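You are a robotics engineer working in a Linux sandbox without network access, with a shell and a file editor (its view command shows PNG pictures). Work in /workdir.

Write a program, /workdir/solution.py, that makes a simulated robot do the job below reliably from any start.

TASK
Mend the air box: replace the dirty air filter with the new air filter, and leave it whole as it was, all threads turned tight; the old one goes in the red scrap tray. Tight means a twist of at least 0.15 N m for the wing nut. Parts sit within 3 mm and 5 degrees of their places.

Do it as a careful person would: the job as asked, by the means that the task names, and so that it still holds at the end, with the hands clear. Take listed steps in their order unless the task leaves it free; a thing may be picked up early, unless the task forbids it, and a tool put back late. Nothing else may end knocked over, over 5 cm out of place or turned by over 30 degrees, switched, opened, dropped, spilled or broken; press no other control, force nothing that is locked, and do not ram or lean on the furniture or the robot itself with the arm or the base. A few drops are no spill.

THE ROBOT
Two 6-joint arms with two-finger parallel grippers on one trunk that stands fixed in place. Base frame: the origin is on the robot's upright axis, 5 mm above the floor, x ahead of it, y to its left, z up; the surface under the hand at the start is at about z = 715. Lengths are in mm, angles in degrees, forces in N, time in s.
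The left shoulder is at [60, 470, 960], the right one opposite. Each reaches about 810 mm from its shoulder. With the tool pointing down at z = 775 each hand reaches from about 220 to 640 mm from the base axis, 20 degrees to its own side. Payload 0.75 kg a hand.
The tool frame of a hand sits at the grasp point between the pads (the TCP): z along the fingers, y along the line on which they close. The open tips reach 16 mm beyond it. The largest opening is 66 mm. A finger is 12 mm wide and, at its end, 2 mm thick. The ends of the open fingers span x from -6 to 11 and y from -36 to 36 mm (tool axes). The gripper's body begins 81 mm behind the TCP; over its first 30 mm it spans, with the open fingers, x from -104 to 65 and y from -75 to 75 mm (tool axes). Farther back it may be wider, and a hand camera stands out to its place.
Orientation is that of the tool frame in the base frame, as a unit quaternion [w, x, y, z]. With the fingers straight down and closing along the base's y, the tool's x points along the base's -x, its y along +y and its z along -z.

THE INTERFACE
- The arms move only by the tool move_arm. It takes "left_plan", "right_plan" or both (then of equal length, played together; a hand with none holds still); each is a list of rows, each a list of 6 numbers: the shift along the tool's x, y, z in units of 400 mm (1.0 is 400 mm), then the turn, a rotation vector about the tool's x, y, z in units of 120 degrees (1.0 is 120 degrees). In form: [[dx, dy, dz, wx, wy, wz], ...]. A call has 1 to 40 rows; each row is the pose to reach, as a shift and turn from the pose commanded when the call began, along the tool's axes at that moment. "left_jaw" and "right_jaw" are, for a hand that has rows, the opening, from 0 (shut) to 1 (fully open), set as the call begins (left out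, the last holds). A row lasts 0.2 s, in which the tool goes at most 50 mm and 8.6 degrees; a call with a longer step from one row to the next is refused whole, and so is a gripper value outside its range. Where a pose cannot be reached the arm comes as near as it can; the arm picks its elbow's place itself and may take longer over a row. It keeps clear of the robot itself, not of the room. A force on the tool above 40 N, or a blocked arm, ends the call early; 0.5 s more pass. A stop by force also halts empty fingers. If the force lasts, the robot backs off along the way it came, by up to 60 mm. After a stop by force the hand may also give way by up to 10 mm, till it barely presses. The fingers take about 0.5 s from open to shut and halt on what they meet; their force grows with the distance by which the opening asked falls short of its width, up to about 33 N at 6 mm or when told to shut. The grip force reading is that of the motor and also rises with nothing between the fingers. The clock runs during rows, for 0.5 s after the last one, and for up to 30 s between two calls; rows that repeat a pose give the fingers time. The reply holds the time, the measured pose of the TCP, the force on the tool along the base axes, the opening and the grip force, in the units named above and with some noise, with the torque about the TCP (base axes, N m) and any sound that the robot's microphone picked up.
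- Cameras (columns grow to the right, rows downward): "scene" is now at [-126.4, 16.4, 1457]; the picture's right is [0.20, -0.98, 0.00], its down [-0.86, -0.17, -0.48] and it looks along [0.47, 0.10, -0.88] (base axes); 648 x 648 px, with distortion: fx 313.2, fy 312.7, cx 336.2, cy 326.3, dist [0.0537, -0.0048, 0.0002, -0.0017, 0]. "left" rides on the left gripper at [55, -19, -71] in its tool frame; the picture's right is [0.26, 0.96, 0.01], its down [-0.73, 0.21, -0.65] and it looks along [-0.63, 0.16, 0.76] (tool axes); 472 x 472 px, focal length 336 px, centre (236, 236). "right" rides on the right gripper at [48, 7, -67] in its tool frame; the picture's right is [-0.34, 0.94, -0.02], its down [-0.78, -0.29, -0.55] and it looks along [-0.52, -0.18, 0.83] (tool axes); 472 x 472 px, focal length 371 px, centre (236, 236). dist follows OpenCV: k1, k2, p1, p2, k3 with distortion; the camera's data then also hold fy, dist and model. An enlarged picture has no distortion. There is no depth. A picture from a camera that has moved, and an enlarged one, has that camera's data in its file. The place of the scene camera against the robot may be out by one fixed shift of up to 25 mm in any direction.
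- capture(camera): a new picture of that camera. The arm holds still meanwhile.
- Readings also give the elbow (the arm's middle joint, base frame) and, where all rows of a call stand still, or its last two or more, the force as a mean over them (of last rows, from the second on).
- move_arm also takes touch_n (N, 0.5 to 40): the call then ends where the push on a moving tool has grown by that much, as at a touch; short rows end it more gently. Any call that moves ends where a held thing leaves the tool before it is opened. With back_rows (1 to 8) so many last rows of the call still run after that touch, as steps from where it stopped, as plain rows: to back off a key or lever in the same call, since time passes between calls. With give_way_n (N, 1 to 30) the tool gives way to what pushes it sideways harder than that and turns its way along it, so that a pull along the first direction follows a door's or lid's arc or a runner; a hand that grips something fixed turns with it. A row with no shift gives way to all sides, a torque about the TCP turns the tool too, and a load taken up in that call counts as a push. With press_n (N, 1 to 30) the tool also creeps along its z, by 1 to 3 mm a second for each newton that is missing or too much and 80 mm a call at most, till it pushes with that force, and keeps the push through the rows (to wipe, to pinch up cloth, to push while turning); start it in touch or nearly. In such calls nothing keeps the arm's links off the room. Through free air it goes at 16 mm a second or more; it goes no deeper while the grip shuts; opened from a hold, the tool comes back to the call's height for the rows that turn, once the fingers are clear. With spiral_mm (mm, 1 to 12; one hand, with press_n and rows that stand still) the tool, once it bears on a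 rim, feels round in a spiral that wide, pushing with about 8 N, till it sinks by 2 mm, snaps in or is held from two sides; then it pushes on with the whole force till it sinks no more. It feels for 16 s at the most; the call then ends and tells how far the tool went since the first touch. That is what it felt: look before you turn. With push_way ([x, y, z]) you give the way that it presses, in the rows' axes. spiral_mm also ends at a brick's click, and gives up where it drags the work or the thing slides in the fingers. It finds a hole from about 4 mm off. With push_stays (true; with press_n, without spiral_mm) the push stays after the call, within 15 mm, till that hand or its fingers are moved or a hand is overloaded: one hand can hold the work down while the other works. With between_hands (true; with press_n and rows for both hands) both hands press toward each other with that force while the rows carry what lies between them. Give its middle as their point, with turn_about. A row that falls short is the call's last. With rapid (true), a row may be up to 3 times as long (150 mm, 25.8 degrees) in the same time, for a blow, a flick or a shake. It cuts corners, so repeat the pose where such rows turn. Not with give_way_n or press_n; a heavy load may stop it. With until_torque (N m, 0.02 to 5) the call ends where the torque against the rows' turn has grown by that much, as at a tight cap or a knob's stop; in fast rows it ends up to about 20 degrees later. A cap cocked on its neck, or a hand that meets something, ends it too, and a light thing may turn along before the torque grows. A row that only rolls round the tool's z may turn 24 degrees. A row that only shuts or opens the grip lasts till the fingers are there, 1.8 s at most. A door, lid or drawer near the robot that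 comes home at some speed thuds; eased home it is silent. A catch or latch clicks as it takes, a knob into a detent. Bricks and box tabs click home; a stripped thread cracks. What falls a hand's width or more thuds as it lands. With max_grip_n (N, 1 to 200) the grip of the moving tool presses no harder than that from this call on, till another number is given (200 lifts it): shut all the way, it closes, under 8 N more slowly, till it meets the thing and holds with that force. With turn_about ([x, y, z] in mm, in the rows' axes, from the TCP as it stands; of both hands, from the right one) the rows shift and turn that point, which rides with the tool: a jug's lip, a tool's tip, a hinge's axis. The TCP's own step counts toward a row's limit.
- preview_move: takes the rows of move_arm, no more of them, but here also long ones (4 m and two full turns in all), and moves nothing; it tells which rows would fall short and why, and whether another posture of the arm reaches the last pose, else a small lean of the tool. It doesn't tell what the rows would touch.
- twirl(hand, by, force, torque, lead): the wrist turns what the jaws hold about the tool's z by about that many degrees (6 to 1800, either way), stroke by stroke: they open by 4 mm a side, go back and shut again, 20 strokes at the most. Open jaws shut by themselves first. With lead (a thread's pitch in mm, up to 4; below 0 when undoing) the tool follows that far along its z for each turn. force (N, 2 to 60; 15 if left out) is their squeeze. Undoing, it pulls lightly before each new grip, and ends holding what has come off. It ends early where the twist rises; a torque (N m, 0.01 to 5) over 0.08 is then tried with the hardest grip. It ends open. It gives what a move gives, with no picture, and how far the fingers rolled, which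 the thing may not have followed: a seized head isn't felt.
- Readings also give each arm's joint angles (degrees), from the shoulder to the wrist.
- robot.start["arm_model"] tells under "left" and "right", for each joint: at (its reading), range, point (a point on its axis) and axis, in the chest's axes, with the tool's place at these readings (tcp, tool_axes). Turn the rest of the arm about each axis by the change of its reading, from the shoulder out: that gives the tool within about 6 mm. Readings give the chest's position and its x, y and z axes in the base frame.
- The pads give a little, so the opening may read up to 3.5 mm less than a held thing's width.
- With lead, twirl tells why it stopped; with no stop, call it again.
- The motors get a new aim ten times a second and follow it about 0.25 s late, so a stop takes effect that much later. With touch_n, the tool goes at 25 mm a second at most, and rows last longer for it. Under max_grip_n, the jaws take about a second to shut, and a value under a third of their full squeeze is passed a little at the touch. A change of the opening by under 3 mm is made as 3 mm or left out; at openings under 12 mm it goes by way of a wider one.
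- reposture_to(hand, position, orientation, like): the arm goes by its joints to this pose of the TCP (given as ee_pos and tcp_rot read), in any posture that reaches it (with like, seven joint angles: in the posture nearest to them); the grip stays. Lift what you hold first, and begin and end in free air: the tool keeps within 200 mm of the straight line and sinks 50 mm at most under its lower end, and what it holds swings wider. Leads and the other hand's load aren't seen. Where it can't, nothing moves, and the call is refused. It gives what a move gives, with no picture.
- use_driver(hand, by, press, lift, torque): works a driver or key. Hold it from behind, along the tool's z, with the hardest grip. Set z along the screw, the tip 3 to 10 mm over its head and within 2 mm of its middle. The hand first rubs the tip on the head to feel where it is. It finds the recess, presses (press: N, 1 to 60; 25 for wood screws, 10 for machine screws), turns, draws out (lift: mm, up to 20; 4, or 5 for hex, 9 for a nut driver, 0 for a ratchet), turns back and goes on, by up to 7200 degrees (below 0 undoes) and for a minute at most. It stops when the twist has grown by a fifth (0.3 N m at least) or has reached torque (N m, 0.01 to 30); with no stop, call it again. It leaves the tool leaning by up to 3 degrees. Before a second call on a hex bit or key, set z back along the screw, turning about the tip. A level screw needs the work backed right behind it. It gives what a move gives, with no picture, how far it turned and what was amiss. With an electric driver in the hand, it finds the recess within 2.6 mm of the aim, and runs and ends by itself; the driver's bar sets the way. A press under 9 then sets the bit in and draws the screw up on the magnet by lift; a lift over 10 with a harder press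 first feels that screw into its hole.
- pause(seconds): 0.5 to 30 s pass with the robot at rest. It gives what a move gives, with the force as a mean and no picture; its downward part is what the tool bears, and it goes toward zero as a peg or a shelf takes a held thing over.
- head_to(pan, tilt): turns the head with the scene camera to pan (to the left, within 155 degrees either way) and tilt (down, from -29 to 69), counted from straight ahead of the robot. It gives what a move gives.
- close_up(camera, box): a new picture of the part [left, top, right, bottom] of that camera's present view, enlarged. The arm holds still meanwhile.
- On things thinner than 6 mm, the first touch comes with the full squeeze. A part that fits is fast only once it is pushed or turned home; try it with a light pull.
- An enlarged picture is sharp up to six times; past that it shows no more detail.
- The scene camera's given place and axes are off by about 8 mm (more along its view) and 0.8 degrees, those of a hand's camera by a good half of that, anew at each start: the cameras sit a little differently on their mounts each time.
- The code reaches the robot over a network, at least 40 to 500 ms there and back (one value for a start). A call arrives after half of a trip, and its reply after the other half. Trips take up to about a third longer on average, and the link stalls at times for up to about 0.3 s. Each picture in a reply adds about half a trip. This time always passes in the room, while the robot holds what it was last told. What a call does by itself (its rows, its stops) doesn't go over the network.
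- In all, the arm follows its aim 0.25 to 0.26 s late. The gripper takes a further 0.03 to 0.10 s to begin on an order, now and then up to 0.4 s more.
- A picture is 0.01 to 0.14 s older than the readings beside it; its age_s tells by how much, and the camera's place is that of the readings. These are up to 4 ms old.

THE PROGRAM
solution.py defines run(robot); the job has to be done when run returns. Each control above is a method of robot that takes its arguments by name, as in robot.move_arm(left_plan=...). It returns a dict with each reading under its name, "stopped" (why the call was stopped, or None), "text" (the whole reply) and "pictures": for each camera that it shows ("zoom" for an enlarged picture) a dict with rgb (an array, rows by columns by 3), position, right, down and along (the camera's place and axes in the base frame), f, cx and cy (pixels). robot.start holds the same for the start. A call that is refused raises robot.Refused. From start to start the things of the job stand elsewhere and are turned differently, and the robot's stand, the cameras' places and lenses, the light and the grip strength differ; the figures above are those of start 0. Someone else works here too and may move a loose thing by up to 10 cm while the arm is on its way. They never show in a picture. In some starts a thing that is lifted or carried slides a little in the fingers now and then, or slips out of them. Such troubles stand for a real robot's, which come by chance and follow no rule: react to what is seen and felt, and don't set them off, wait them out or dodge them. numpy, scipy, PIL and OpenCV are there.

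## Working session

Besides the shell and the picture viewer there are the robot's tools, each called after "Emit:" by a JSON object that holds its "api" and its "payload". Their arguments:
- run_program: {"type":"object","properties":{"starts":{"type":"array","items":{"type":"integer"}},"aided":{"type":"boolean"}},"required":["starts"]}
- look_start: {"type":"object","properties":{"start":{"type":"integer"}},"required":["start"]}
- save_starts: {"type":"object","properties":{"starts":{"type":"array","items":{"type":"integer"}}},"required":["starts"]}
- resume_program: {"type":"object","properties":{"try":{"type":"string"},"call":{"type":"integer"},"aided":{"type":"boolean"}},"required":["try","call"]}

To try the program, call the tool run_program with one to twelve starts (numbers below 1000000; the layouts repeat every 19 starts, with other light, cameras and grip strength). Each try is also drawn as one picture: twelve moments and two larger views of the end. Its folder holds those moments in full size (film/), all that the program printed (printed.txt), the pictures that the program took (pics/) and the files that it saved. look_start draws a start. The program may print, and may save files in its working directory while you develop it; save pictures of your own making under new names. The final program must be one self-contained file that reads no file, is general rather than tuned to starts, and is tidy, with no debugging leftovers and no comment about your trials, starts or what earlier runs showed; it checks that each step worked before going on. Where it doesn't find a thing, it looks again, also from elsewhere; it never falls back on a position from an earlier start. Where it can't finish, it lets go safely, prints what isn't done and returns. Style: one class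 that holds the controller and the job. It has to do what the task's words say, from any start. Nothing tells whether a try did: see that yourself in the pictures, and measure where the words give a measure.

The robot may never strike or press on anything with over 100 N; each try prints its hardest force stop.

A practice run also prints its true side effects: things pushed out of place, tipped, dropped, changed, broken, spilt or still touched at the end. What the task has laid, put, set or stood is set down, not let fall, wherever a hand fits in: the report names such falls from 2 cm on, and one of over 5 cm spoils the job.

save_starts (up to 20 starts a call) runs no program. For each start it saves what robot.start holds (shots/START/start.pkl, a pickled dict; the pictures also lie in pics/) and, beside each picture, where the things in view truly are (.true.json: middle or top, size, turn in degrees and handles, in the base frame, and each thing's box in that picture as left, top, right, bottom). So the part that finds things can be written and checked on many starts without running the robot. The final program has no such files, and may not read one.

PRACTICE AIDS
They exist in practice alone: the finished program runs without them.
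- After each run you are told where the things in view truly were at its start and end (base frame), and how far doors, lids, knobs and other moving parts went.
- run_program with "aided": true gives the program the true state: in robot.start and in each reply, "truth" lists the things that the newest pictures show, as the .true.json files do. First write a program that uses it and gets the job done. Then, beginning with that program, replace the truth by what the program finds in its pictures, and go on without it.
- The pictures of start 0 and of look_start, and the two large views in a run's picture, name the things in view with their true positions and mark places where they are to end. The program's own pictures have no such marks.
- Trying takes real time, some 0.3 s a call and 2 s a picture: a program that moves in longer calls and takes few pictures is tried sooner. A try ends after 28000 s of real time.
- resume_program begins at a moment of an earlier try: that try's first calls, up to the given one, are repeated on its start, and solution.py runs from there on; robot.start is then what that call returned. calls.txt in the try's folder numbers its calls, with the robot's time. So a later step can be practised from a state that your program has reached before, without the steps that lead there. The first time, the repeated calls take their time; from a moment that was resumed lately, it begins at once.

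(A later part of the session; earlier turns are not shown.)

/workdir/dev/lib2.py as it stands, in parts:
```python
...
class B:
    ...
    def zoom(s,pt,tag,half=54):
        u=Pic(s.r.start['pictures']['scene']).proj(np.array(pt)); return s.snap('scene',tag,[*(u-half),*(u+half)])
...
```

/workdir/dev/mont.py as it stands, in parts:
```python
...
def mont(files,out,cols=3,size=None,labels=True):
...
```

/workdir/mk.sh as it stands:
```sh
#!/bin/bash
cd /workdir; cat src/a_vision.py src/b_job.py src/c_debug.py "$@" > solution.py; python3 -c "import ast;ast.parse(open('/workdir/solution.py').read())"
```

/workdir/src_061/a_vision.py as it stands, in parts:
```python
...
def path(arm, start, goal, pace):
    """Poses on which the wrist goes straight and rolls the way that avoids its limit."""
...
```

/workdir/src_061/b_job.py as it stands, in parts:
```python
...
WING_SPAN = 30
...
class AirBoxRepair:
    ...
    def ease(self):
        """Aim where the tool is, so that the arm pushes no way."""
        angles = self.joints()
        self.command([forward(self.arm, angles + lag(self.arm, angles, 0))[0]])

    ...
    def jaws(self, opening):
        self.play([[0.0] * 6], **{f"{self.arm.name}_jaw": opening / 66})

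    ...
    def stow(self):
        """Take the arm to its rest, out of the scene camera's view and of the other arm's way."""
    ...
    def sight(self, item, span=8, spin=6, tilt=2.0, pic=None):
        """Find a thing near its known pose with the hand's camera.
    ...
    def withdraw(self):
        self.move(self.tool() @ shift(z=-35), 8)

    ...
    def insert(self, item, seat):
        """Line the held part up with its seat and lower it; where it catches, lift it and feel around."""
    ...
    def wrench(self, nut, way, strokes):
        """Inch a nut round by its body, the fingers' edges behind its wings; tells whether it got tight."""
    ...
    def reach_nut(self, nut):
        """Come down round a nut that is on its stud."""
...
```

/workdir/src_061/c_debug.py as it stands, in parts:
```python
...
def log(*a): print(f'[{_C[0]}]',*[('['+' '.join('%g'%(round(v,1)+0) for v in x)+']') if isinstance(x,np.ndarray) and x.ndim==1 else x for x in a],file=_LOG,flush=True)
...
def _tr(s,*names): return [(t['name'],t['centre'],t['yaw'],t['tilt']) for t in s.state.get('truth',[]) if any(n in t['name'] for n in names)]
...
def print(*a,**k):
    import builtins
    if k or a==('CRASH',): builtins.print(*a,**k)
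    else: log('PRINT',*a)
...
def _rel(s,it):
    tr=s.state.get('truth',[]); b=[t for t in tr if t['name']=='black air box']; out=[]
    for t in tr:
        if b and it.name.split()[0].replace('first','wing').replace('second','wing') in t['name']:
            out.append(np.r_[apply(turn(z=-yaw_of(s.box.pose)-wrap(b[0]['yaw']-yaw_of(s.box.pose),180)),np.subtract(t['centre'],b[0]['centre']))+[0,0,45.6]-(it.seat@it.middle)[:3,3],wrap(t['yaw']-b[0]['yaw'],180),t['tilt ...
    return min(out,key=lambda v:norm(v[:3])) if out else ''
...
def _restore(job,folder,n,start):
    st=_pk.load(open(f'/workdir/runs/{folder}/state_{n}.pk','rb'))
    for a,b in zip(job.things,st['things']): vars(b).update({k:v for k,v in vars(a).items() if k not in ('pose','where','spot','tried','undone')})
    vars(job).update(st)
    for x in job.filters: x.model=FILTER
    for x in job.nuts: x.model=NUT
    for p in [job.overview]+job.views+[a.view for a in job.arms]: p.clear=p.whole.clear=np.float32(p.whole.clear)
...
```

```bash
cd /workdir && sed -n 1018,1026p runs/058_start165/calls.txt | cut -c1-160; cat > /tmp/x.py <<'E'
def _main(job):
    global TIGHT
    _restore(job,'058_start165',1022,165)
    for T in (0.46,0.62):
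        TIGHT=T
        for nut in job.nuts[::-1]:
            job.reach_nut(nut)
            log('BEFORE',nut.name,_rel(job,nut),_tr(job,'nut','black air'))
            r=job.wrench(nut,-1,30)
            job.jaws(WING_SPAN+14); job.ease(); job.withdraw(); job.sight(job.box,15)
            log('AFTER',T,r,nut.name,_rel(job,nut),_tr(job,'nut','black air'))
    job.stow()
E
./mk.sh /tmp/x.py
```

```text
1018 1402.5 s close_up
1019 1403.5 s close_up
1020 1404.3 s close_up
1021 1404.5 s close_up
1022 1404.5 s close_up
1023 1408.1 s move_arm
1024 1410.3 s move_arm
1025 1410.3 s capture
1026 1414.5 s move_arm
```

Emit:
{"api": "resume_program", "payload": {"try": "058_start165", "call": 1022, "aided": true}}

```text
start 165: the program ran to its end; ended at 1569 s after 148 calls; force stops 1, the hardest at 41 N; side effects: none; picture: runs/062_start165/film.png
truly, at the start (base frame, mm): black air box middle [454.0, 52.0, 768.0], turned -42.0 degrees; new air filter middle [595.0, -163.0, 750.0], turned 98.0 degrees; grey air box cover middle [454.0, 52.0, 795.0], turned -42.0 degrees; wing nut middle [406.0, 95.0, 811.0], turned -42.0 degrees; wing nut middle [501.0, 9.0, 811.0], turned -42.0 degrees; scrap top [332.0, 340.0, 726.0], turned -73.0 degrees; red scrap tray middle [332.0, 340.0, 740.0], turned -73.0 degrees
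truly, at the end (base frame, mm): black air box middle [409.0, 102.0, 768.0], turned -40.0 degrees; grey air box cover middle [410.0, 101.0, 795.0], turned -41.0 degrees; wing nut middle [360.0, 144.0, 811.0], turned 29.0 degrees; wing nut middle [458.0, 60.0, 811.0], turned -116.0 degrees; dirty air filter middle [334.0, 343.0, 754.0], turned -72.0 degrees; scrap top [332.0, 340.0, 726.0], turned -73.0 degrees; red scrap tray middle [332.0, 340.0, 740.0], turned -73.0 degrees; air box leaflet middle [537.0, 494.0, 855.0], turned -76.0 degrees; yellow cloth middle [493.0, -465.0, 739.0], its own corners [[424.0, -418.0, 723.0], [481.0, -498.0, 723.0], [600.0, -524.0, 723.0], [596.0, -411.0, 732.0]], 24% lying open
```

```bash
cd /workdir && cp final_061.py solution.py; grep -E "BEFORE|AFTER|play W|TEXT" runs/062_start165/log.txt | cut -c1-230 | sed -E 's/F \[.*//' | awk '/play W/{printf "%s/%s ", $5,$7; next}{print "\n"$0}'
```

```text
[24] BEFORE second wing nut [-0.5 0.7 -5.9 -58 0] [('black air box', [409.0, 102.0, 768.0], -40.0, 0), ('wing nut', [359.0, 143.0, 811.0], 50.0, 0), ('wing nut', [458.0, 60.0, 811.0], -98.0, 0)]
11.8/0.27 11.8/0.3 12.2/0.35 12.2/0.41 12.5/0.46 12.5/0.55 
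[39] AFTER 0.46 True second wing nut [-0.5 0.7 -5.9 -61 0] [('black air box', [409.0, 102.0, 768.0], -40.0, 0), ('wing nut', [360.0, 143.0, 811.0], 50.0, 0), ('wing nut', [458.0, 60.0, 811.0], -101.0, 0)]

[55] BEFORE first wing nut [-0.1 0.1 -5.9 -90 0] [('black air box', [409.0, 102.0, 768.0], -40.0, 0), ('wing nut', [360.0, 143.0, 811.0], 50.0, 0), ('wing nut', [458.0, 60.0, 811.0], -101.0, 0)]
11.8/0.27 11.8/0.41 12.2/0.51 12.2/0.49 
[69] AFTER 0.46 True first wing nut [-0.9 -0.6 -5.9 87 0] [('black air box', [408.0, 102.0, 768.0], -40.0, 0), ('wing nut', [360.0, 143.0, 811.0], 47.0, 0), ('wing nut', [457.0, 61.0, 811.0], -101.0, 0)]

[84] BEFORE second wing nut [0.1 -0.1 -5.9 -61 0] [('black air box', [408.0, 102.0, 768.0], -40.0, 0), ('wing nut', [360.0, 143.0, 811.0], 47.0, 0), ('wing nut', [457.0, 61.0, 811.0], -101.0, 0)]
11.8/0.25 12.2/0.57 12.5/0.55 12.5/0.58 12.5/0.55 12.5/0.52 12.5/0.4 12.5/0.5 12.9/0.6 12.9/0.73 13.3/0.77 
[106] AFTER 0.62 True second wing nut [0.1 -0.1 -5.9 -76 0] [('black air box', [409.0, 102.0, 768.0], -40.0, 0), ('wing nut', [360.0, 143.0, 811.0], 47.0, 0), ('wing nut', [458.0, 61.0, 811.0], -116.0, 0)]

[122] BEFORE first wing nut [-0.1 0.1 -5.9 87 0] [('black air box', [409.0, 102.0, 768.0], -40.0, 0), ('wing nut', [360.0, 143.0, 811.0], 47.0, 0), ('wing nut', [458.0, 61.0, 811.0], -116.0, 0)]
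11.8/0.23 12.2/0.36 12.2/0.36 12.2/0.34 12.2/0.3 12.2/0.36 12.2/0.36 12.2/0.38 12.5/0.38 12.5/0.68 12.5/0.73 12.5/0.84 
[143] AFTER 0.62 True first wing nut [0.5 -0.7 -5.9 69 0] [('black air box', [409.0, 102.0, 768.0], -40.0, 0), ('wing nut', [360.0, 144.0, 811.0], 29.0, 0), ('wing nut', [458.0, 60.0, 811.0], -116.0, 0)]
```

```bash
cd /workdir && cat src/a_vision.py src/b_job.py | cmp - solution.py && cmp solution.py final_061.py && echo clean; grep -n -E "open\(|pickle|truth|imwrite|import " solution.py; python3 -c "
done={s%19 for s in [179,180,181,182,*range(184,192)]}
print([s for s in range(192,211) if s%19 not in done])"; ls runs | grep -E "start(19[2-9]|20[0-9])$"
```

```text
clean
6:import itertools
7:from contextlib import suppress
8:from types import SimpleNamespace
10:import cv2
11:import numpy as np
12:from numpy.linalg import inv, norm
13:from scipy.linalg import block_diag
14:from scipy.spatial.transform import Rotation
[192, 193, 194, 195, 196, 197, 202]
```

Emit:
{"api": "run_program", "payload": {"starts": [192,193,194,195,196,197,202]}}

```text
start 192: the program ran to its end; ended at 1501 s after 1006 calls; force stops 0; side effects: none; picture: runs/063_start192/film.png
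truly, at the start (base frame, mm): black air box middle [277.0, -25.0, 769.0], turned -94.0 degrees; new air filter middle [411.0, -217.0, 751.0], turned 124.0 degrees; grey air box cover middle [277.0, -25.0, 796.0], turned -94.0 degrees; wing nut middle [282.0, 38.0, 812.0], turned -94.0 degrees; wing nut middle [272.0, -89.0, 812.0], turned -94.0 degrees; scrap top [306.0, 224.0, 727.0], turned -91.0 degrees; red scrap tray middle [306.0, 224.0, 741.0], turned -91.0 degrees; valve spring middle [526.0, -80.0, 742.0], turned -87.0 degrees; small rag middle [702.0, -87.0, 901.0], its own corners [[641.0, -57.0, 894.0], [663.0, -131.0, 880.0], [763.0, -117.0, 913.0], [744.0, -38.0, 905.0]], 79% lying open; yellow cloth middle [262.0, -513.0, 741.0], its own corners [[204.0, -453.0, 724.0], [243.0, -543.0, 724.0], [354.0, -594.0, 724.0], [374.0, -483.0, 733.0]], 24% lying open; narrow oily rag middle [721.0, 12.0, 904.0], its own corners [[645.0, 1.0, 891.0], [716.0, -65.0, 899.0], [791.0, 20.0, 924.0], [717.0, 86.0, 919.0]], 76% lying open
truly, at the end (base frame, mm): black air box middle [275.0, -25.0, 769.0], turned -95.0 degrees; grey air box cover middle [275.0, -25.0, 796.0], turned -95.0 degrees; wing nut middle [280.0, 38.0, 812.0], turned 120.0 degrees; wing nut middle [270.0, -89.0, 812.0], turned 38.0 degrees; dirty air filter middle [303.0, 224.0, 755.0], turned -91.0 degrees; scrap top [306.0, 224.0, 727.0], turned -91.0 degrees; yellow cloth middle [262.0, -513.0, 741.0], its own corners [[204.0, -453.0, 724.0], [243.0, -543.0, 724.0], [354.0, -594.0, 724.0], [374.0, -483.0, 733.0]], 24% lying open; air box leaflet middle [520.0, 443.0, 857.0], turned -88.0 degrees; red scrap tray middle [306.0, 224.0, 741.0], turned -91.0 degrees; blue tray middle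 [488.0, -549.0, 737.0], turned -90.0 degrees
The new filter is in, the box is shut and tight, and the dirty filter is in the scrap tray.

start 193: the program ran to its end; ended at 1593 s after 1033 calls; force stops 0; side effects: none; picture: runs/063_start193/film.png
truly, at the start (base frame, mm): black air box middle [385.0, 147.0, 764.0], turned -157.0 degrees; new air filter middle [422.0, -179.0, 746.0], turned -84.0 degrees; grey air box cover middle [385.0, 147.0, 791.0], turned -157.0 degrees; wing nut middle [444.0, 172.0, 807.0], turned -157.0 degrees; wing nut middle [326.0, 123.0, 807.0], turned -157.0 degrees; scrap top [309.0, 381.0, 722.0], turned -64.0 degrees; T-handle scraper middle [738.0, 369.0, 913.0], turned 167.0 degrees; cream-handled pick middle [736.0, 343.0, 912.0], turned -15.0 degrees; air box leaflet middle [506.0, 527.0, 852.0], turned -86.0 degrees; red scrap tray middle [309.0, 381.0, 736.0], turned -64.0 degrees; valve spring middle [499.0, -22.0, 737.0], turned -113.0 degrees; narrow oily rag middle [738.0, 140.0, 899.0], its own corners [[663.0, 125.0, 886.0], [738.0, 63.0, 894.0], [807.0, 152.0, 919.0], [730.0, 213.0, 914.0]], 76% lying open; cylinder head middle [778.0, 499.0, 958.0], turned -100.0 degrees; small rag middle [726.0, 40.0, 896.0], its own corners [[663.0, 66.0, 889.0], [689.0, -6.0, 875.0], [788.0, 14.0, 908.0], [764.0, 91.0, 900.0]], 79% lying open
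truly, at the end (base frame, mm): black air box middle [383.0, 150.0, 764.0], turned -158.0 degrees; grey air box cover middle [383.0, 149.0, 791.0], turned -158.0 degrees; wing nut middle [442.0, 174.0, 807.0], turned -45.0 degrees; wing nut middle [324.0, 126.0, 807.0], turned -51.0 degrees; dirty air filter middle [309.0, 385.0, 750.0], turned 116.0 degrees; scrap top [309.0, 381.0, 722.0], turned -64.0 degrees; red scrap tray middle [309.0, 381.0, 736.0], turned -64.0 degrees; air box leaflet middle [506.0, 527.0, 852.0], turned -86.0 degrees; yellow cloth middle [315.0, -414.0, 736.0], its own corners [[253.0, -357.0, 719.0], [298.0, -444.0, 719.0], [411.0, -488.0, 719.0], [424.0, -376.0, 728.0]], 24% lying open; T-handle scraper middle [738.0, 369.0, 913.0], turned 167.0 degrees
The new filter is in, the box is shut and tight, and the dirty filter is in the scrap tray.

start 194: the program ran to its end; ended at 1937 s after 1124 calls; force stops 0; side effects: none; picture: runs/063_start194/film.png
truly, at the start (base frame, mm): black air box middle [404.0, 36.0, 764.0], turned -160.0 degrees; new air filter middle [416.0, -225.0, 747.0], turned 11.0 degrees; grey air box cover middle [404.0, 36.0, 792.0], turned -160.0 degrees; wing nut middle [464.0, 57.0, 807.0], turned -160.0 degrees; wing nut middle [344.0, 14.0, 807.0], turned -160.0 degrees; scrap top [347.0, 324.0, 723.0], turned -66.0 degrees; red scrap tray middle [347.0, 324.0, 736.0], turned -66.0 degrees; valve spring middle [589.0, -47.0, 738.0], turned -94.0 degrees
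truly, at the end (base frame, mm): black air box middle [392.0, 46.0, 764.0], turned -156.0 degrees; grey air box cover middle [393.0, 45.0, 792.0], turned -157.0 degrees; wing nut middle [451.0, 71.0, 807.0], turned 117.0 degrees; wing nut middle [334.0, 20.0, 807.0], turned 10.0 degrees; dirty air filter middle [356.0, 322.0, 751.0], turned 114.0 degrees; scrap top [347.0, 323.0, 723.0], turned -66.0 degrees; yellow cloth middle [338.0, -481.0, 736.0], its own corners [[279.0, -421.0, 720.0], [320.0, -510.0, 720.0], [431.0, -559.0, 720.0], [449.0, -448.0, 728.0]], 24% lying open; red scrap tray middle [347.0, 323.0, 736.0], turned -66.0 degrees; air box leaflet middle [572.0, 497.0, 852.0], turned -87.0 degrees
Starting over, as the new filter is not where it was.
The new filter is in, the box is shut and tight, and the dirty filter is in the scrap tray.

start 195: the program ran to its end; ended at 1489 s after 1079 calls; force stops 0; side effects: none; picture: runs/063_start195/film.png
truly, at the start (base frame, mm): black air box middle [456.0, -77.0, 768.0], turned -100.0 degrees; new air filter middle [579.0, -272.0, 750.0], turned 57.0 degrees; grey air box cover middle [456.0, -77.0, 795.0], turned -100.0 degrees; wing nut middle [466.0, -14.0, 811.0], turned -100.0 degrees; wing nut middle [445.0, -140.0, 811.0], turned -100.0 degrees; scrap top [315.0, 257.0, 726.0], turned -38.0 degrees; red scrap tray middle [315.0, 257.0, 740.0], turned -38.0 degrees; air box leaflet middle [545.0, 396.0, 855.0], turned -78.0 degrees; T-handle scraper middle [803.0, 207.0, 916.0], turned -166.0 degrees
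truly, at the end (base frame, mm): black air box middle [451.0, -78.0, 768.0], turned -105.0 degrees; new air filter middle [451.0, -77.0, 764.0], turned 75.0 degrees; grey air box cover middle [452.0, -77.0, 795.0], turned -105.0 degrees; wing nut middle [468.0, -16.0, 811.0], turned 108.0 degrees; wing nut middle [435.0, -140.0, 811.0], turned -5.0 degrees; dirty air filter middle [312.0, 263.0, 754.0], turned -37.0 degrees; scrap top [315.0, 257.0, 726.0], turned -38.0 degrees; air box leaflet middle [545.0, 396.0, 855.0], turned -78.0 degrees; red scrap tray middle [315.0, 257.0, 740.0], turned -38.0 degrees; yellow cloth middle [474.0, -578.0, 739.0], its own corners [[404.0, -531.0, 723.0], [461.0, -611.0, 723.0], [580.0, -639.0, 723.0], [576.0, -526.0, 732.0]], 24% lying open
The new filter is in, the box is shut and tight, and the dirty filter is in the scrap tray.

start 196: the program ran to its end; ended at 1477 s after 964 calls; force stops 0; side effects: none; picture: runs/063_start196/film.png
truly, at the start (base frame, mm): black air box middle [286.0, -2.0, 773.0], turned -97.0 degrees; new air filter middle [490.0, -265.0, 755.0], turned -78.0 degrees; grey air box cover middle [286.0, -2.0, 800.0], turned -97.0 degrees; wing nut middle [294.0, 61.0, 816.0], turned -97.0 degrees; wing nut middle [278.0, -66.0, 816.0], turned -97.0 degrees; scrap top [307.0, 310.0, 731.0], turned -92.0 degrees; red scrap tray middle [307.0, 310.0, 745.0], turned -92.0 degrees; T-handle scraper middle [767.0, 265.0, 922.0], turned 179.0 degrees; air box leaflet middle [544.0, 434.0, 861.0], turned -90.0 degrees; cream-handled pick middle [770.0, 239.0, 921.0], turned -4.0 degrees; valve spring middle [580.0, -85.0, 746.0], turned -47.0 degrees; narrow oily rag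 middle [738.0, 29.0, 908.0], its own corners [[662.0, 19.0, 895.0], [733.0, -48.0, 903.0], [809.0, 35.0, 928.0], [736.0, 102.0, 923.0]], 76% lying open; small rag middle [719.0, -70.0, 905.0], its own corners [[658.0, -39.0, 898.0], [679.0, -114.0, 884.0], [779.0, -101.0, 917.0], [761.0, -22.0, 909.0]], 79% lying open; cylinder head middle [781.0, 400.0, 967.0], turned -88.0 degrees; yellow cloth middle [274.0, -491.0, 745.0], its own corners [[217.0, -430.0, 728.0], [255.0, -520.0, 728.0], [364.0, -573.0, 728.0], [386.0, -462.0, 737.0]], 24% lying open; low wooden stool middle [814.0, 360.0, 822.0], turned -88.0 degrees
truly, at the end (base frame, mm): black air box middle [282.0, -2.0, 773.0], turned -96.0 degrees; grey air box cover middle [282.0, -1.0, 800.0], turned -96.0 degrees; wing nut middle [289.0, 61.0, 816.0], turned -57.0 degrees; wing nut middle [275.0, -66.0, 816.0], turned 17.0 degrees; dirty air filter middle [305.0, 307.0, 759.0], turned -93.0 degrees; scrap top [307.0, 310.0, 731.0], turned -92.0 degrees; yellow cloth middle [274.0, -491.0, 745.0], its own corners [[217.0, -430.0, 728.0], [255.0, -520.0, 728.0], [364.0, -573.0, 728.0], [386.0, -462.0, 737.0]], 24% lying open; red scrap tray middle [307.0, 310.0, 745.0], turned -92.0 degrees; air box leaflet middle [544.0, 434.0, 861.0], turned -90.0 degrees; blue tray middle [499.0, -530.0, 741.0], turned -91.0 degrees
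Starting over, as the new filter slipped out of the fingers.
Starting over, as the cover has moved.
The new filter is in, the box is shut and tight, and the dirty filter is in the scrap tray.

start 197: the program ran to its end; ended at 1600 s after 1076 calls; force stops 0; side effects: none; picture: runs/063_start197/film.png
truly, at the start (base frame, mm): black air box middle [461.0, 10.0, 757.0], turned -176.0 degrees; new air filter middle [437.0, -313.0, 739.0], turned -14.0 degrees; grey air box cover middle [461.0, 10.0, 784.0], turned -176.0 degrees; wing nut middle [398.0, 6.0, 799.0], turned -176.0 degrees; scrap top [671.0, 255.0, 715.0], turned -103.0 degrees; valve spring middle [577.0, -306.0, 730.0], turned -143.0 degrees
truly, at the end (base frame, mm): black air box middle [461.0, 7.0, 757.0], turned -173.0 degrees; new air filter middle [461.0, 6.0, 753.0], turned -174.0 degrees; grey air box cover middle [460.0, 6.0, 784.0], turned -172.0 degrees; wing nut middle [524.0, 15.0, 799.0], turned 14.0 degrees; wing nut middle [397.0, -1.0, 800.0], turned 166.0 degrees; dirty air filter middle [677.0, 272.0, 743.0], turned -180.0 degrees; scrap top [671.0, 255.0, 715.0], turned -103.0 degrees; blue tray middle [240.0, -560.0, 725.0], turned -129.0 degrees; small rag middle [697.0, -335.0, 889.0], its own corners [[668.0, -273.0, 881.0], [639.0, -344.0, 868.0], [725.0, -397.0, 900.0], [760.0, -323.0, 892.0]], 79% lying open
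The new filter is in, the box is shut and tight, and the dirty filter is in the scrap tray.

start 202: the program ran to its end; ended at 1561 s after 1112 calls; force stops 0; side effects: none; picture: runs/063_start202/film.png
truly, at the start (base frame, mm): black air box middle [472.0, -32.0, 766.0], turned -36.0 degrees; new air filter middle [598.0, -306.0, 749.0], turned -180.0 degrees; grey air box cover middle [472.0, -32.0, 794.0], turned -36.0 degrees; wing nut middle [420.0, 5.0, 809.0], turned -36.0 degrees; wing nut middle [524.0, -70.0, 809.0], turned -36.0 degrees; scrap top [364.0, 243.0, 725.0], turned -66.0 degrees; red scrap tray middle [364.0, 243.0, 738.0], turned -66.0 degrees; air box leaflet middle [590.0, 386.0, 854.0], turned -82.0 degrees
truly, at the end (base frame, mm): black air box middle [465.0, -27.0, 766.0], turned -39.0 degrees; new air filter middle [465.0, -27.0, 763.0], turned 141.0 degrees; grey air box cover middle [464.0, -27.0, 794.0], turned -39.0 degrees; wing nut middle [415.0, 13.0, 809.0], turned 98.0 degrees; wing nut middle [515.0, -67.0, 809.0], turned -173.0 degrees; dirty air filter middle [365.0, 247.0, 753.0], turned -37.0 degrees; scrap top [364.0, 243.0, 725.0], turned -66.0 degrees; red scrap tray middle [364.0, 243.0, 738.0], turned -66.0 degrees; yellow cloth middle [437.0, -574.0, 738.0], its own corners [[373.0, -519.0, 722.0], [421.0, -605.0, 722.0], [536.0, -645.0, 722.0], [545.0, -532.0, 731.0]], 24% lying open; air box leaflet middle [590.0, 386.0, 854.0], turned -82.0 degrees
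The new filter is in, the box is shut and tight, and the dirty filter is in the scrap tray.
```

View /workdir/runs/063_start196/film.png

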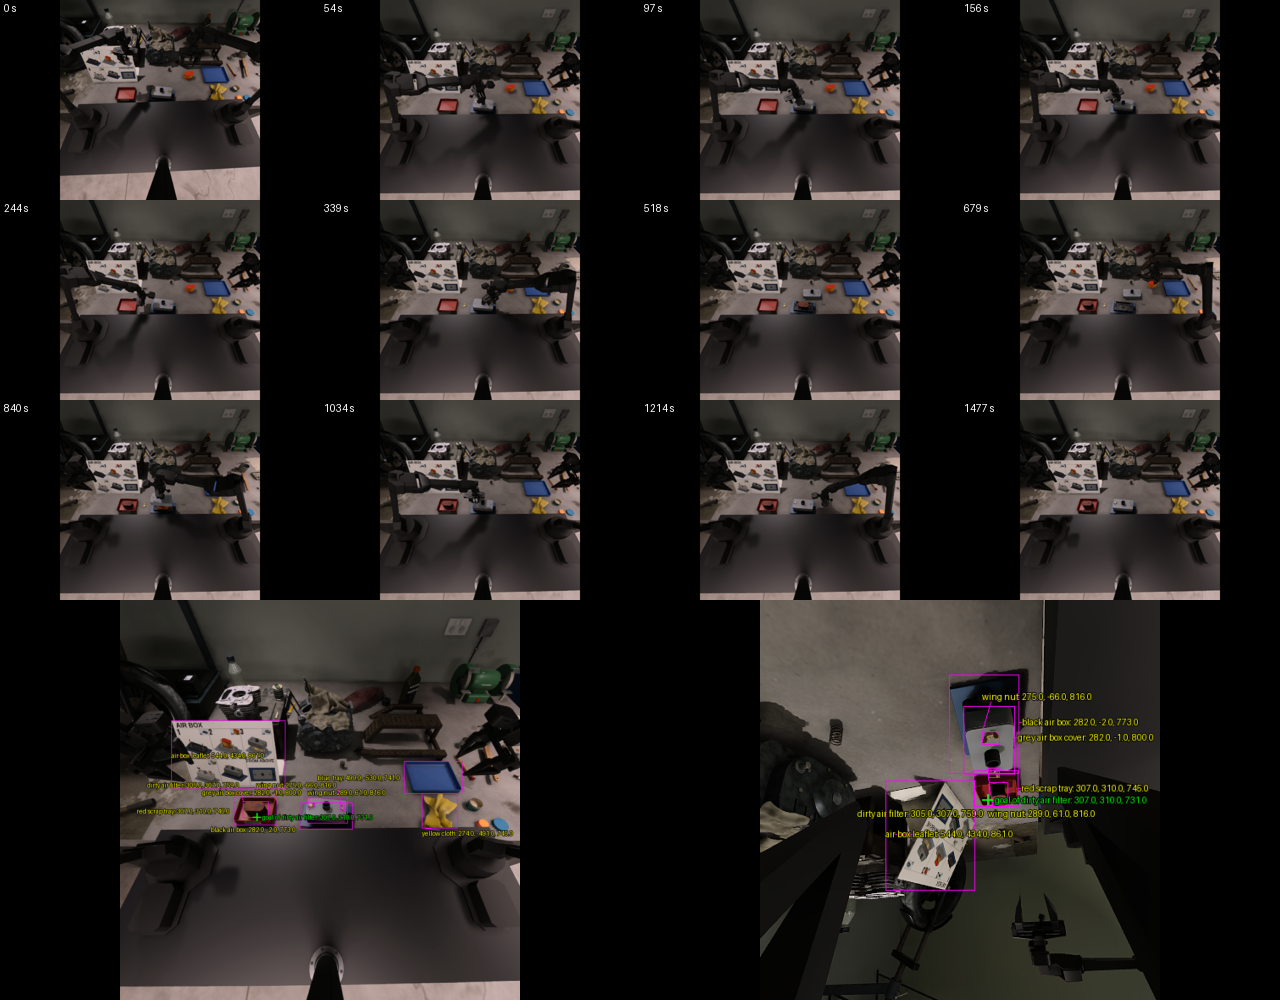

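```bash
cd /workdir && cmp solution.py final_061.py && echo clean; ls runs/063_start196 runs/063_start196/film; ls runs/063_start196/pics | wc -l; ls runs/063_start196/pics | tail -8; cat dev/mont.py; for s in 192 193 194 195 196 197 202; do echo "== $s"; cat runs/063_start$s/printed.txt; done; echo; for d in runs/061_start*; do echo "== $d"; grep -v "^The new filter is in" $d/printed.txt; done
```

```text
clean
runs/063_start196:
calls.txt
film
film.png
pics
printed.txt
solution.py

runs/063_start196/film:
00_0s.png
01_54s.png
02_97s.png
03_156s.png
04_244s.png
05_339s.png
06_518s.png
07_679s.png
08_840s.png
09_1034s.png
10_1214s.png
11_1477s.png
528
973_right.json
973_right.png
980_right.json
980_right.png
987_right.json
987_right.png
997_right.json
997_right.png
import sys,cv2,numpy as np
def mont(files,out,cols=3,size=None,labels=True):
    ims=[cv2.imread(f) if isinstance(f,str) else f for f in files]
    if size is None: size=max(i.shape[1] for i in ims)
    r=[]
    for f,i in zip(files,ims):
        s=size/max(i.shape[:2]); j=cv2.resize(i,None,fx=s,fy=s,interpolation=cv2.INTER_AREA if s<1 else cv2.INTER_CUBIC)
        c=np.zeros((size,size,3),np.uint8); c[:j.shape[0],:j.shape[1]]=j[:size,:size]
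        if labels and isinstance(f,str): cv2.putText(c,'/'.join(f.split('/')[-3:])[-40:],(3,14),0,0.45,(0,255,255),1)
        r.append(c)
    while len(r)%cols: r.append(np.zeros_like(r[0]))
    cv2.imwrite(out,np.vstack([np.hstack(r[i:i+cols]) for i in range(0,len(r),cols)]))
if __name__=='__main__':
    mont(sys.argv[4:],sys.argv[1],int(sys.argv[2]),int(sys.argv[3]))
== 192
The new filter is in, the box is shut and tight, and the dirty filter is in the scrap tray.
== 193
The new filter is in, the box is shut and tight, and the dirty filter is in the scrap tray.
== 194
Starting over, as the new filter is not where it was.
The new filter is in, the box is shut and tight, and the dirty filter is in the scrap tray.
== 195
The new filter is in, the box is shut and tight, and the dirty filter is in the scrap tray.
== 196
Starting over, as the new filter slipped out of the fingers.
Starting over, as the cover has moved.
The new filter is in, the box is shut and tight, and the dirty filter is in the scrap tray.
== 197
The new filter is in, the box is shut and tight, and the dirty filter is in the scrap tray.
== 202
The new filter is in, the box is shut and tight, and the dirty filter is in the scrap tray.

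== runs/061_start179
== runs/061_start180
== runs/061_start181
Starting over, as the new filter has moved.
== runs/061_start182
Starting over, as the first wing nut has moved.
Starting over, as the second wing nut sits askew in the fingers.
== runs/061_start184
== runs/061_start185
== runs/061_start186
== runs/061_start187
== runs/061_start188
Starting over, as the new filter lies otherwise than planned for.
== runs/061_start189
== runs/061_start190
== runs/061_start191
```

```bash
cd /workdir && cat > /tmp/lastorange.py <<'E'
import glob,cv2,numpy as np,os,sys
sys.path.insert(0,'dev')
from mont import mont
out=[]
for d in sorted(glob.glob('runs/061_start*'))+sorted(glob.glob('runs/063_start*')):
    fs=sorted((f for f in glob.glob(d+'/pics/*.png') if 'zoom' in f),key=lambda f:int(os.path.basename(f).split('_')[0]))
    sc=[]
    for f in fs:
        h=cv2.cvtColor(cv2.imread(f),cv2.COLOR_BGR2HSV)
        sc.append(((h[...,0]>=7)&(h[...,0]<=17)&(h[...,1]>170)&(h[...,2]>70)).mean())
    sc=np.array(sc); idx=np.nonzero(sc>0.008)[0]
    last=idx[-6:]; k=last[sc[last].argmax()]
    out.append(fs[k]); print(d,len(fs),os.path.basename(fs[k]),round(sc[k],3))
mont(out,'/tmp/filters_in.png',5,310)
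E
python3 /tmp/lastorange.py
```

```text
runs/061_start179 119 485_zoom.png 0.013
runs/061_start180 119 583_zoom.png 0.019
runs/061_start181 120 616_zoom.png 0.021
runs/061_start182 142 521_zoom.png 0.012
runs/061_start184 114 597_zoom.png 0.014
runs/061_start185 112 568_zoom.png 0.016
runs/061_start186 117 602_zoom.png 0.02
runs/061_start187 136 700_zoom.png 0.013
runs/061_start188 123 609_zoom.png 0.024
runs/061_start189 114 662_zoom.png 0.019
runs/061_start190 125 480_zoom.png 0.013
runs/061_start191 133 564_zoom.png 0.016
runs/063_start192 137 477_zoom.png 0.012
runs/063_start193 120 606_zoom.png 0.014
runs/063_start194 143 584_zoom.png 0.019
runs/063_start195 122 651_zoom.png 0.019
runs/063_start196 146 594_zoom.png 0.018
runs/063_start197 124 644_zoom.png 0.026
runs/063_start202 106 667_zoom.png 0.021
```

View /tmp/filters_in.png

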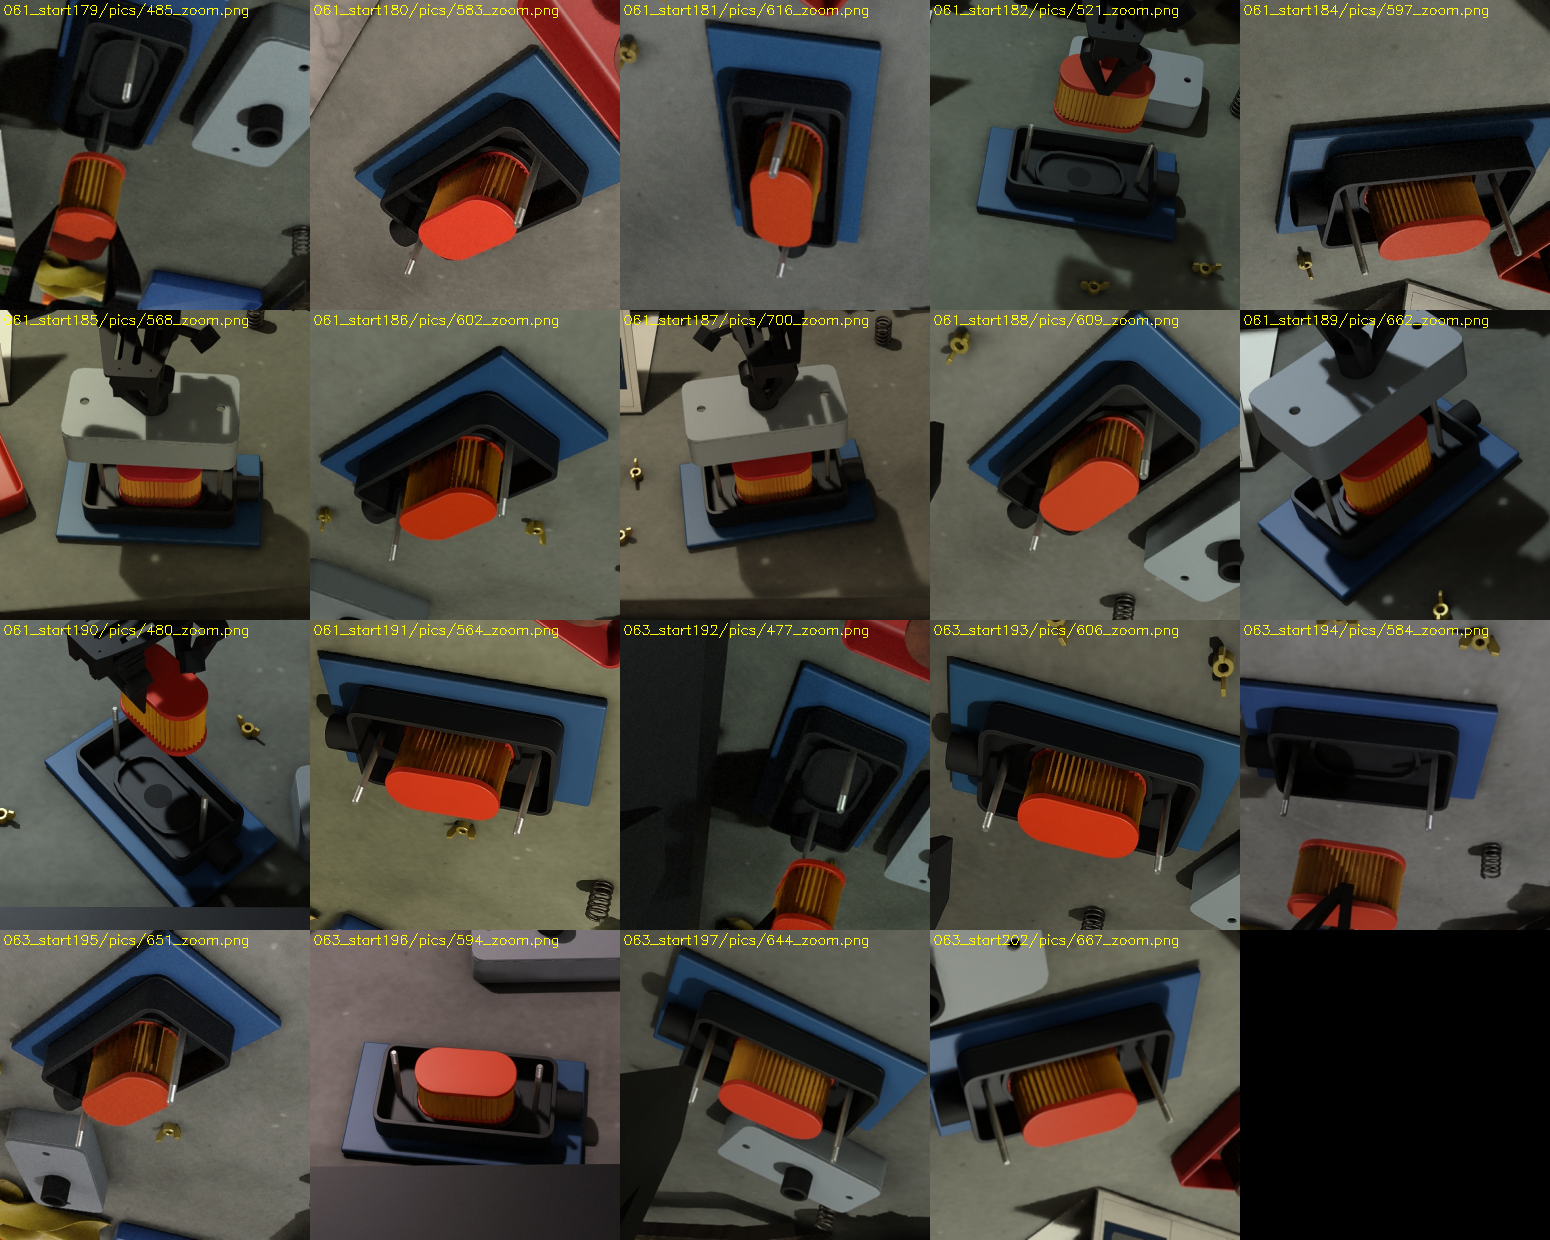

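```bash
cd /workdir && cat > /tmp/later.py <<'E'
import glob,cv2,numpy as np,os,sys,json
sys.path.insert(0,'dev')
from mont import mont
num=lambda f:int(os.path.basename(f).split('_')[0])
out=[]
for d,n in (('061_start179',485),('061_start182',521),('061_start190',480),('063_start192',477),('063_start194',584)):
    fs=sorted((f for f in glob.glob(f'runs/{d}/pics/*zoom.png') if n+15<num(f)<n+110),key=num)
    sc=[]
    for f in fs:
        h=cv2.cvtColor(cv2.imread(f),cv2.COLOR_BGR2HSV); m=len(h); h=h[m//5:-m//5,m//5:-m//5]
        sc.append((((h[...,0]<=17)|(h[...,0]>175))&(h[...,1]>140)&(h[...,2]>60)).mean())
    sc=np.array(sc); idx=np.nonzero(sc>0.05)[0]
    out.append(fs[idx[-1]])
out.append('runs/063_start196/film/07_679s.png')
mont(out,'/tmp/later.png',3,400)
E
python3 /tmp/later.py; awk '$2>640 && $2<800 && $4!="move_arm"' runs/063_start196/calls.txt | tr '\n' ';' | cut -c1-1500
```

```text
426 651.0 s reposture_to;428 653.1 s capture;429 653.4 s close_up;430 654.2 s close_up;431 655.1 s close_up;432 656.0 s close_up;433 656.7 s close_up;434 657.6 s close_up;435 658.4 s close_up;436 658.7 s close_up;437 659.0 s close_up;438 659.8 s close_up;439 660.2 s close_up;440 660.5 s close_up;441 661.1 s close_up;442 661.4 s close_up;443 661.8 s close_up;444 663.6 s close_up;445 664.5 s close_up;446 665.4 s close_up;447 666.3 s close_up;448 667.0 s close_up;449 668.0 s close_up;452 676.6 s capture;454 679.2 s capture;468 706.1 s capture;469 706.5 s close_up;470 707.0 s close_up;472 709.1 s close_up;473 709.5 s close_up;496 743.4 s close_up;497 743.8 s close_up;499 745.6 s close_up;500 746.0 s close_up;503 749.7 s capture;504 750.1 s close_up;505 750.5 s close_up;511 763.5 s reposture_to;513 765.2 s capture;514 765.6 s close_up;515 766.5 s close_up;516 767.3 s close_up;517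 768.2 s close_up;518 768.9 s close_up;519 769.8 s close_up;520 770.5 s close_up;521 770.8 s close_up;522 771.1 s close_up;523 771.9 s close_up;524 772.8 s close_up;525 773.6 s close_up;526 774.6 s close_up;527 775.3 s close_up;528 776.2 s close_up;531 784.5 s capture;533 787.1 s capture;538 798.9 s reposture_to;
```

View /tmp/later.png

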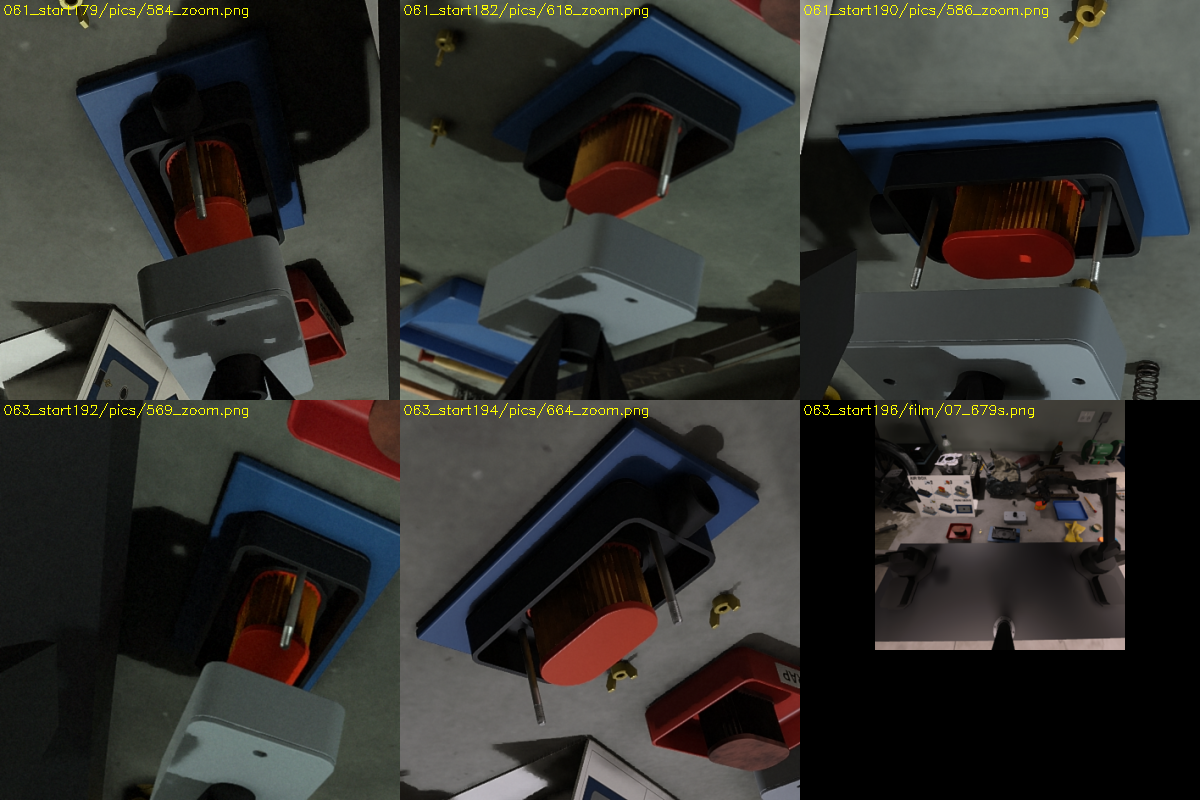

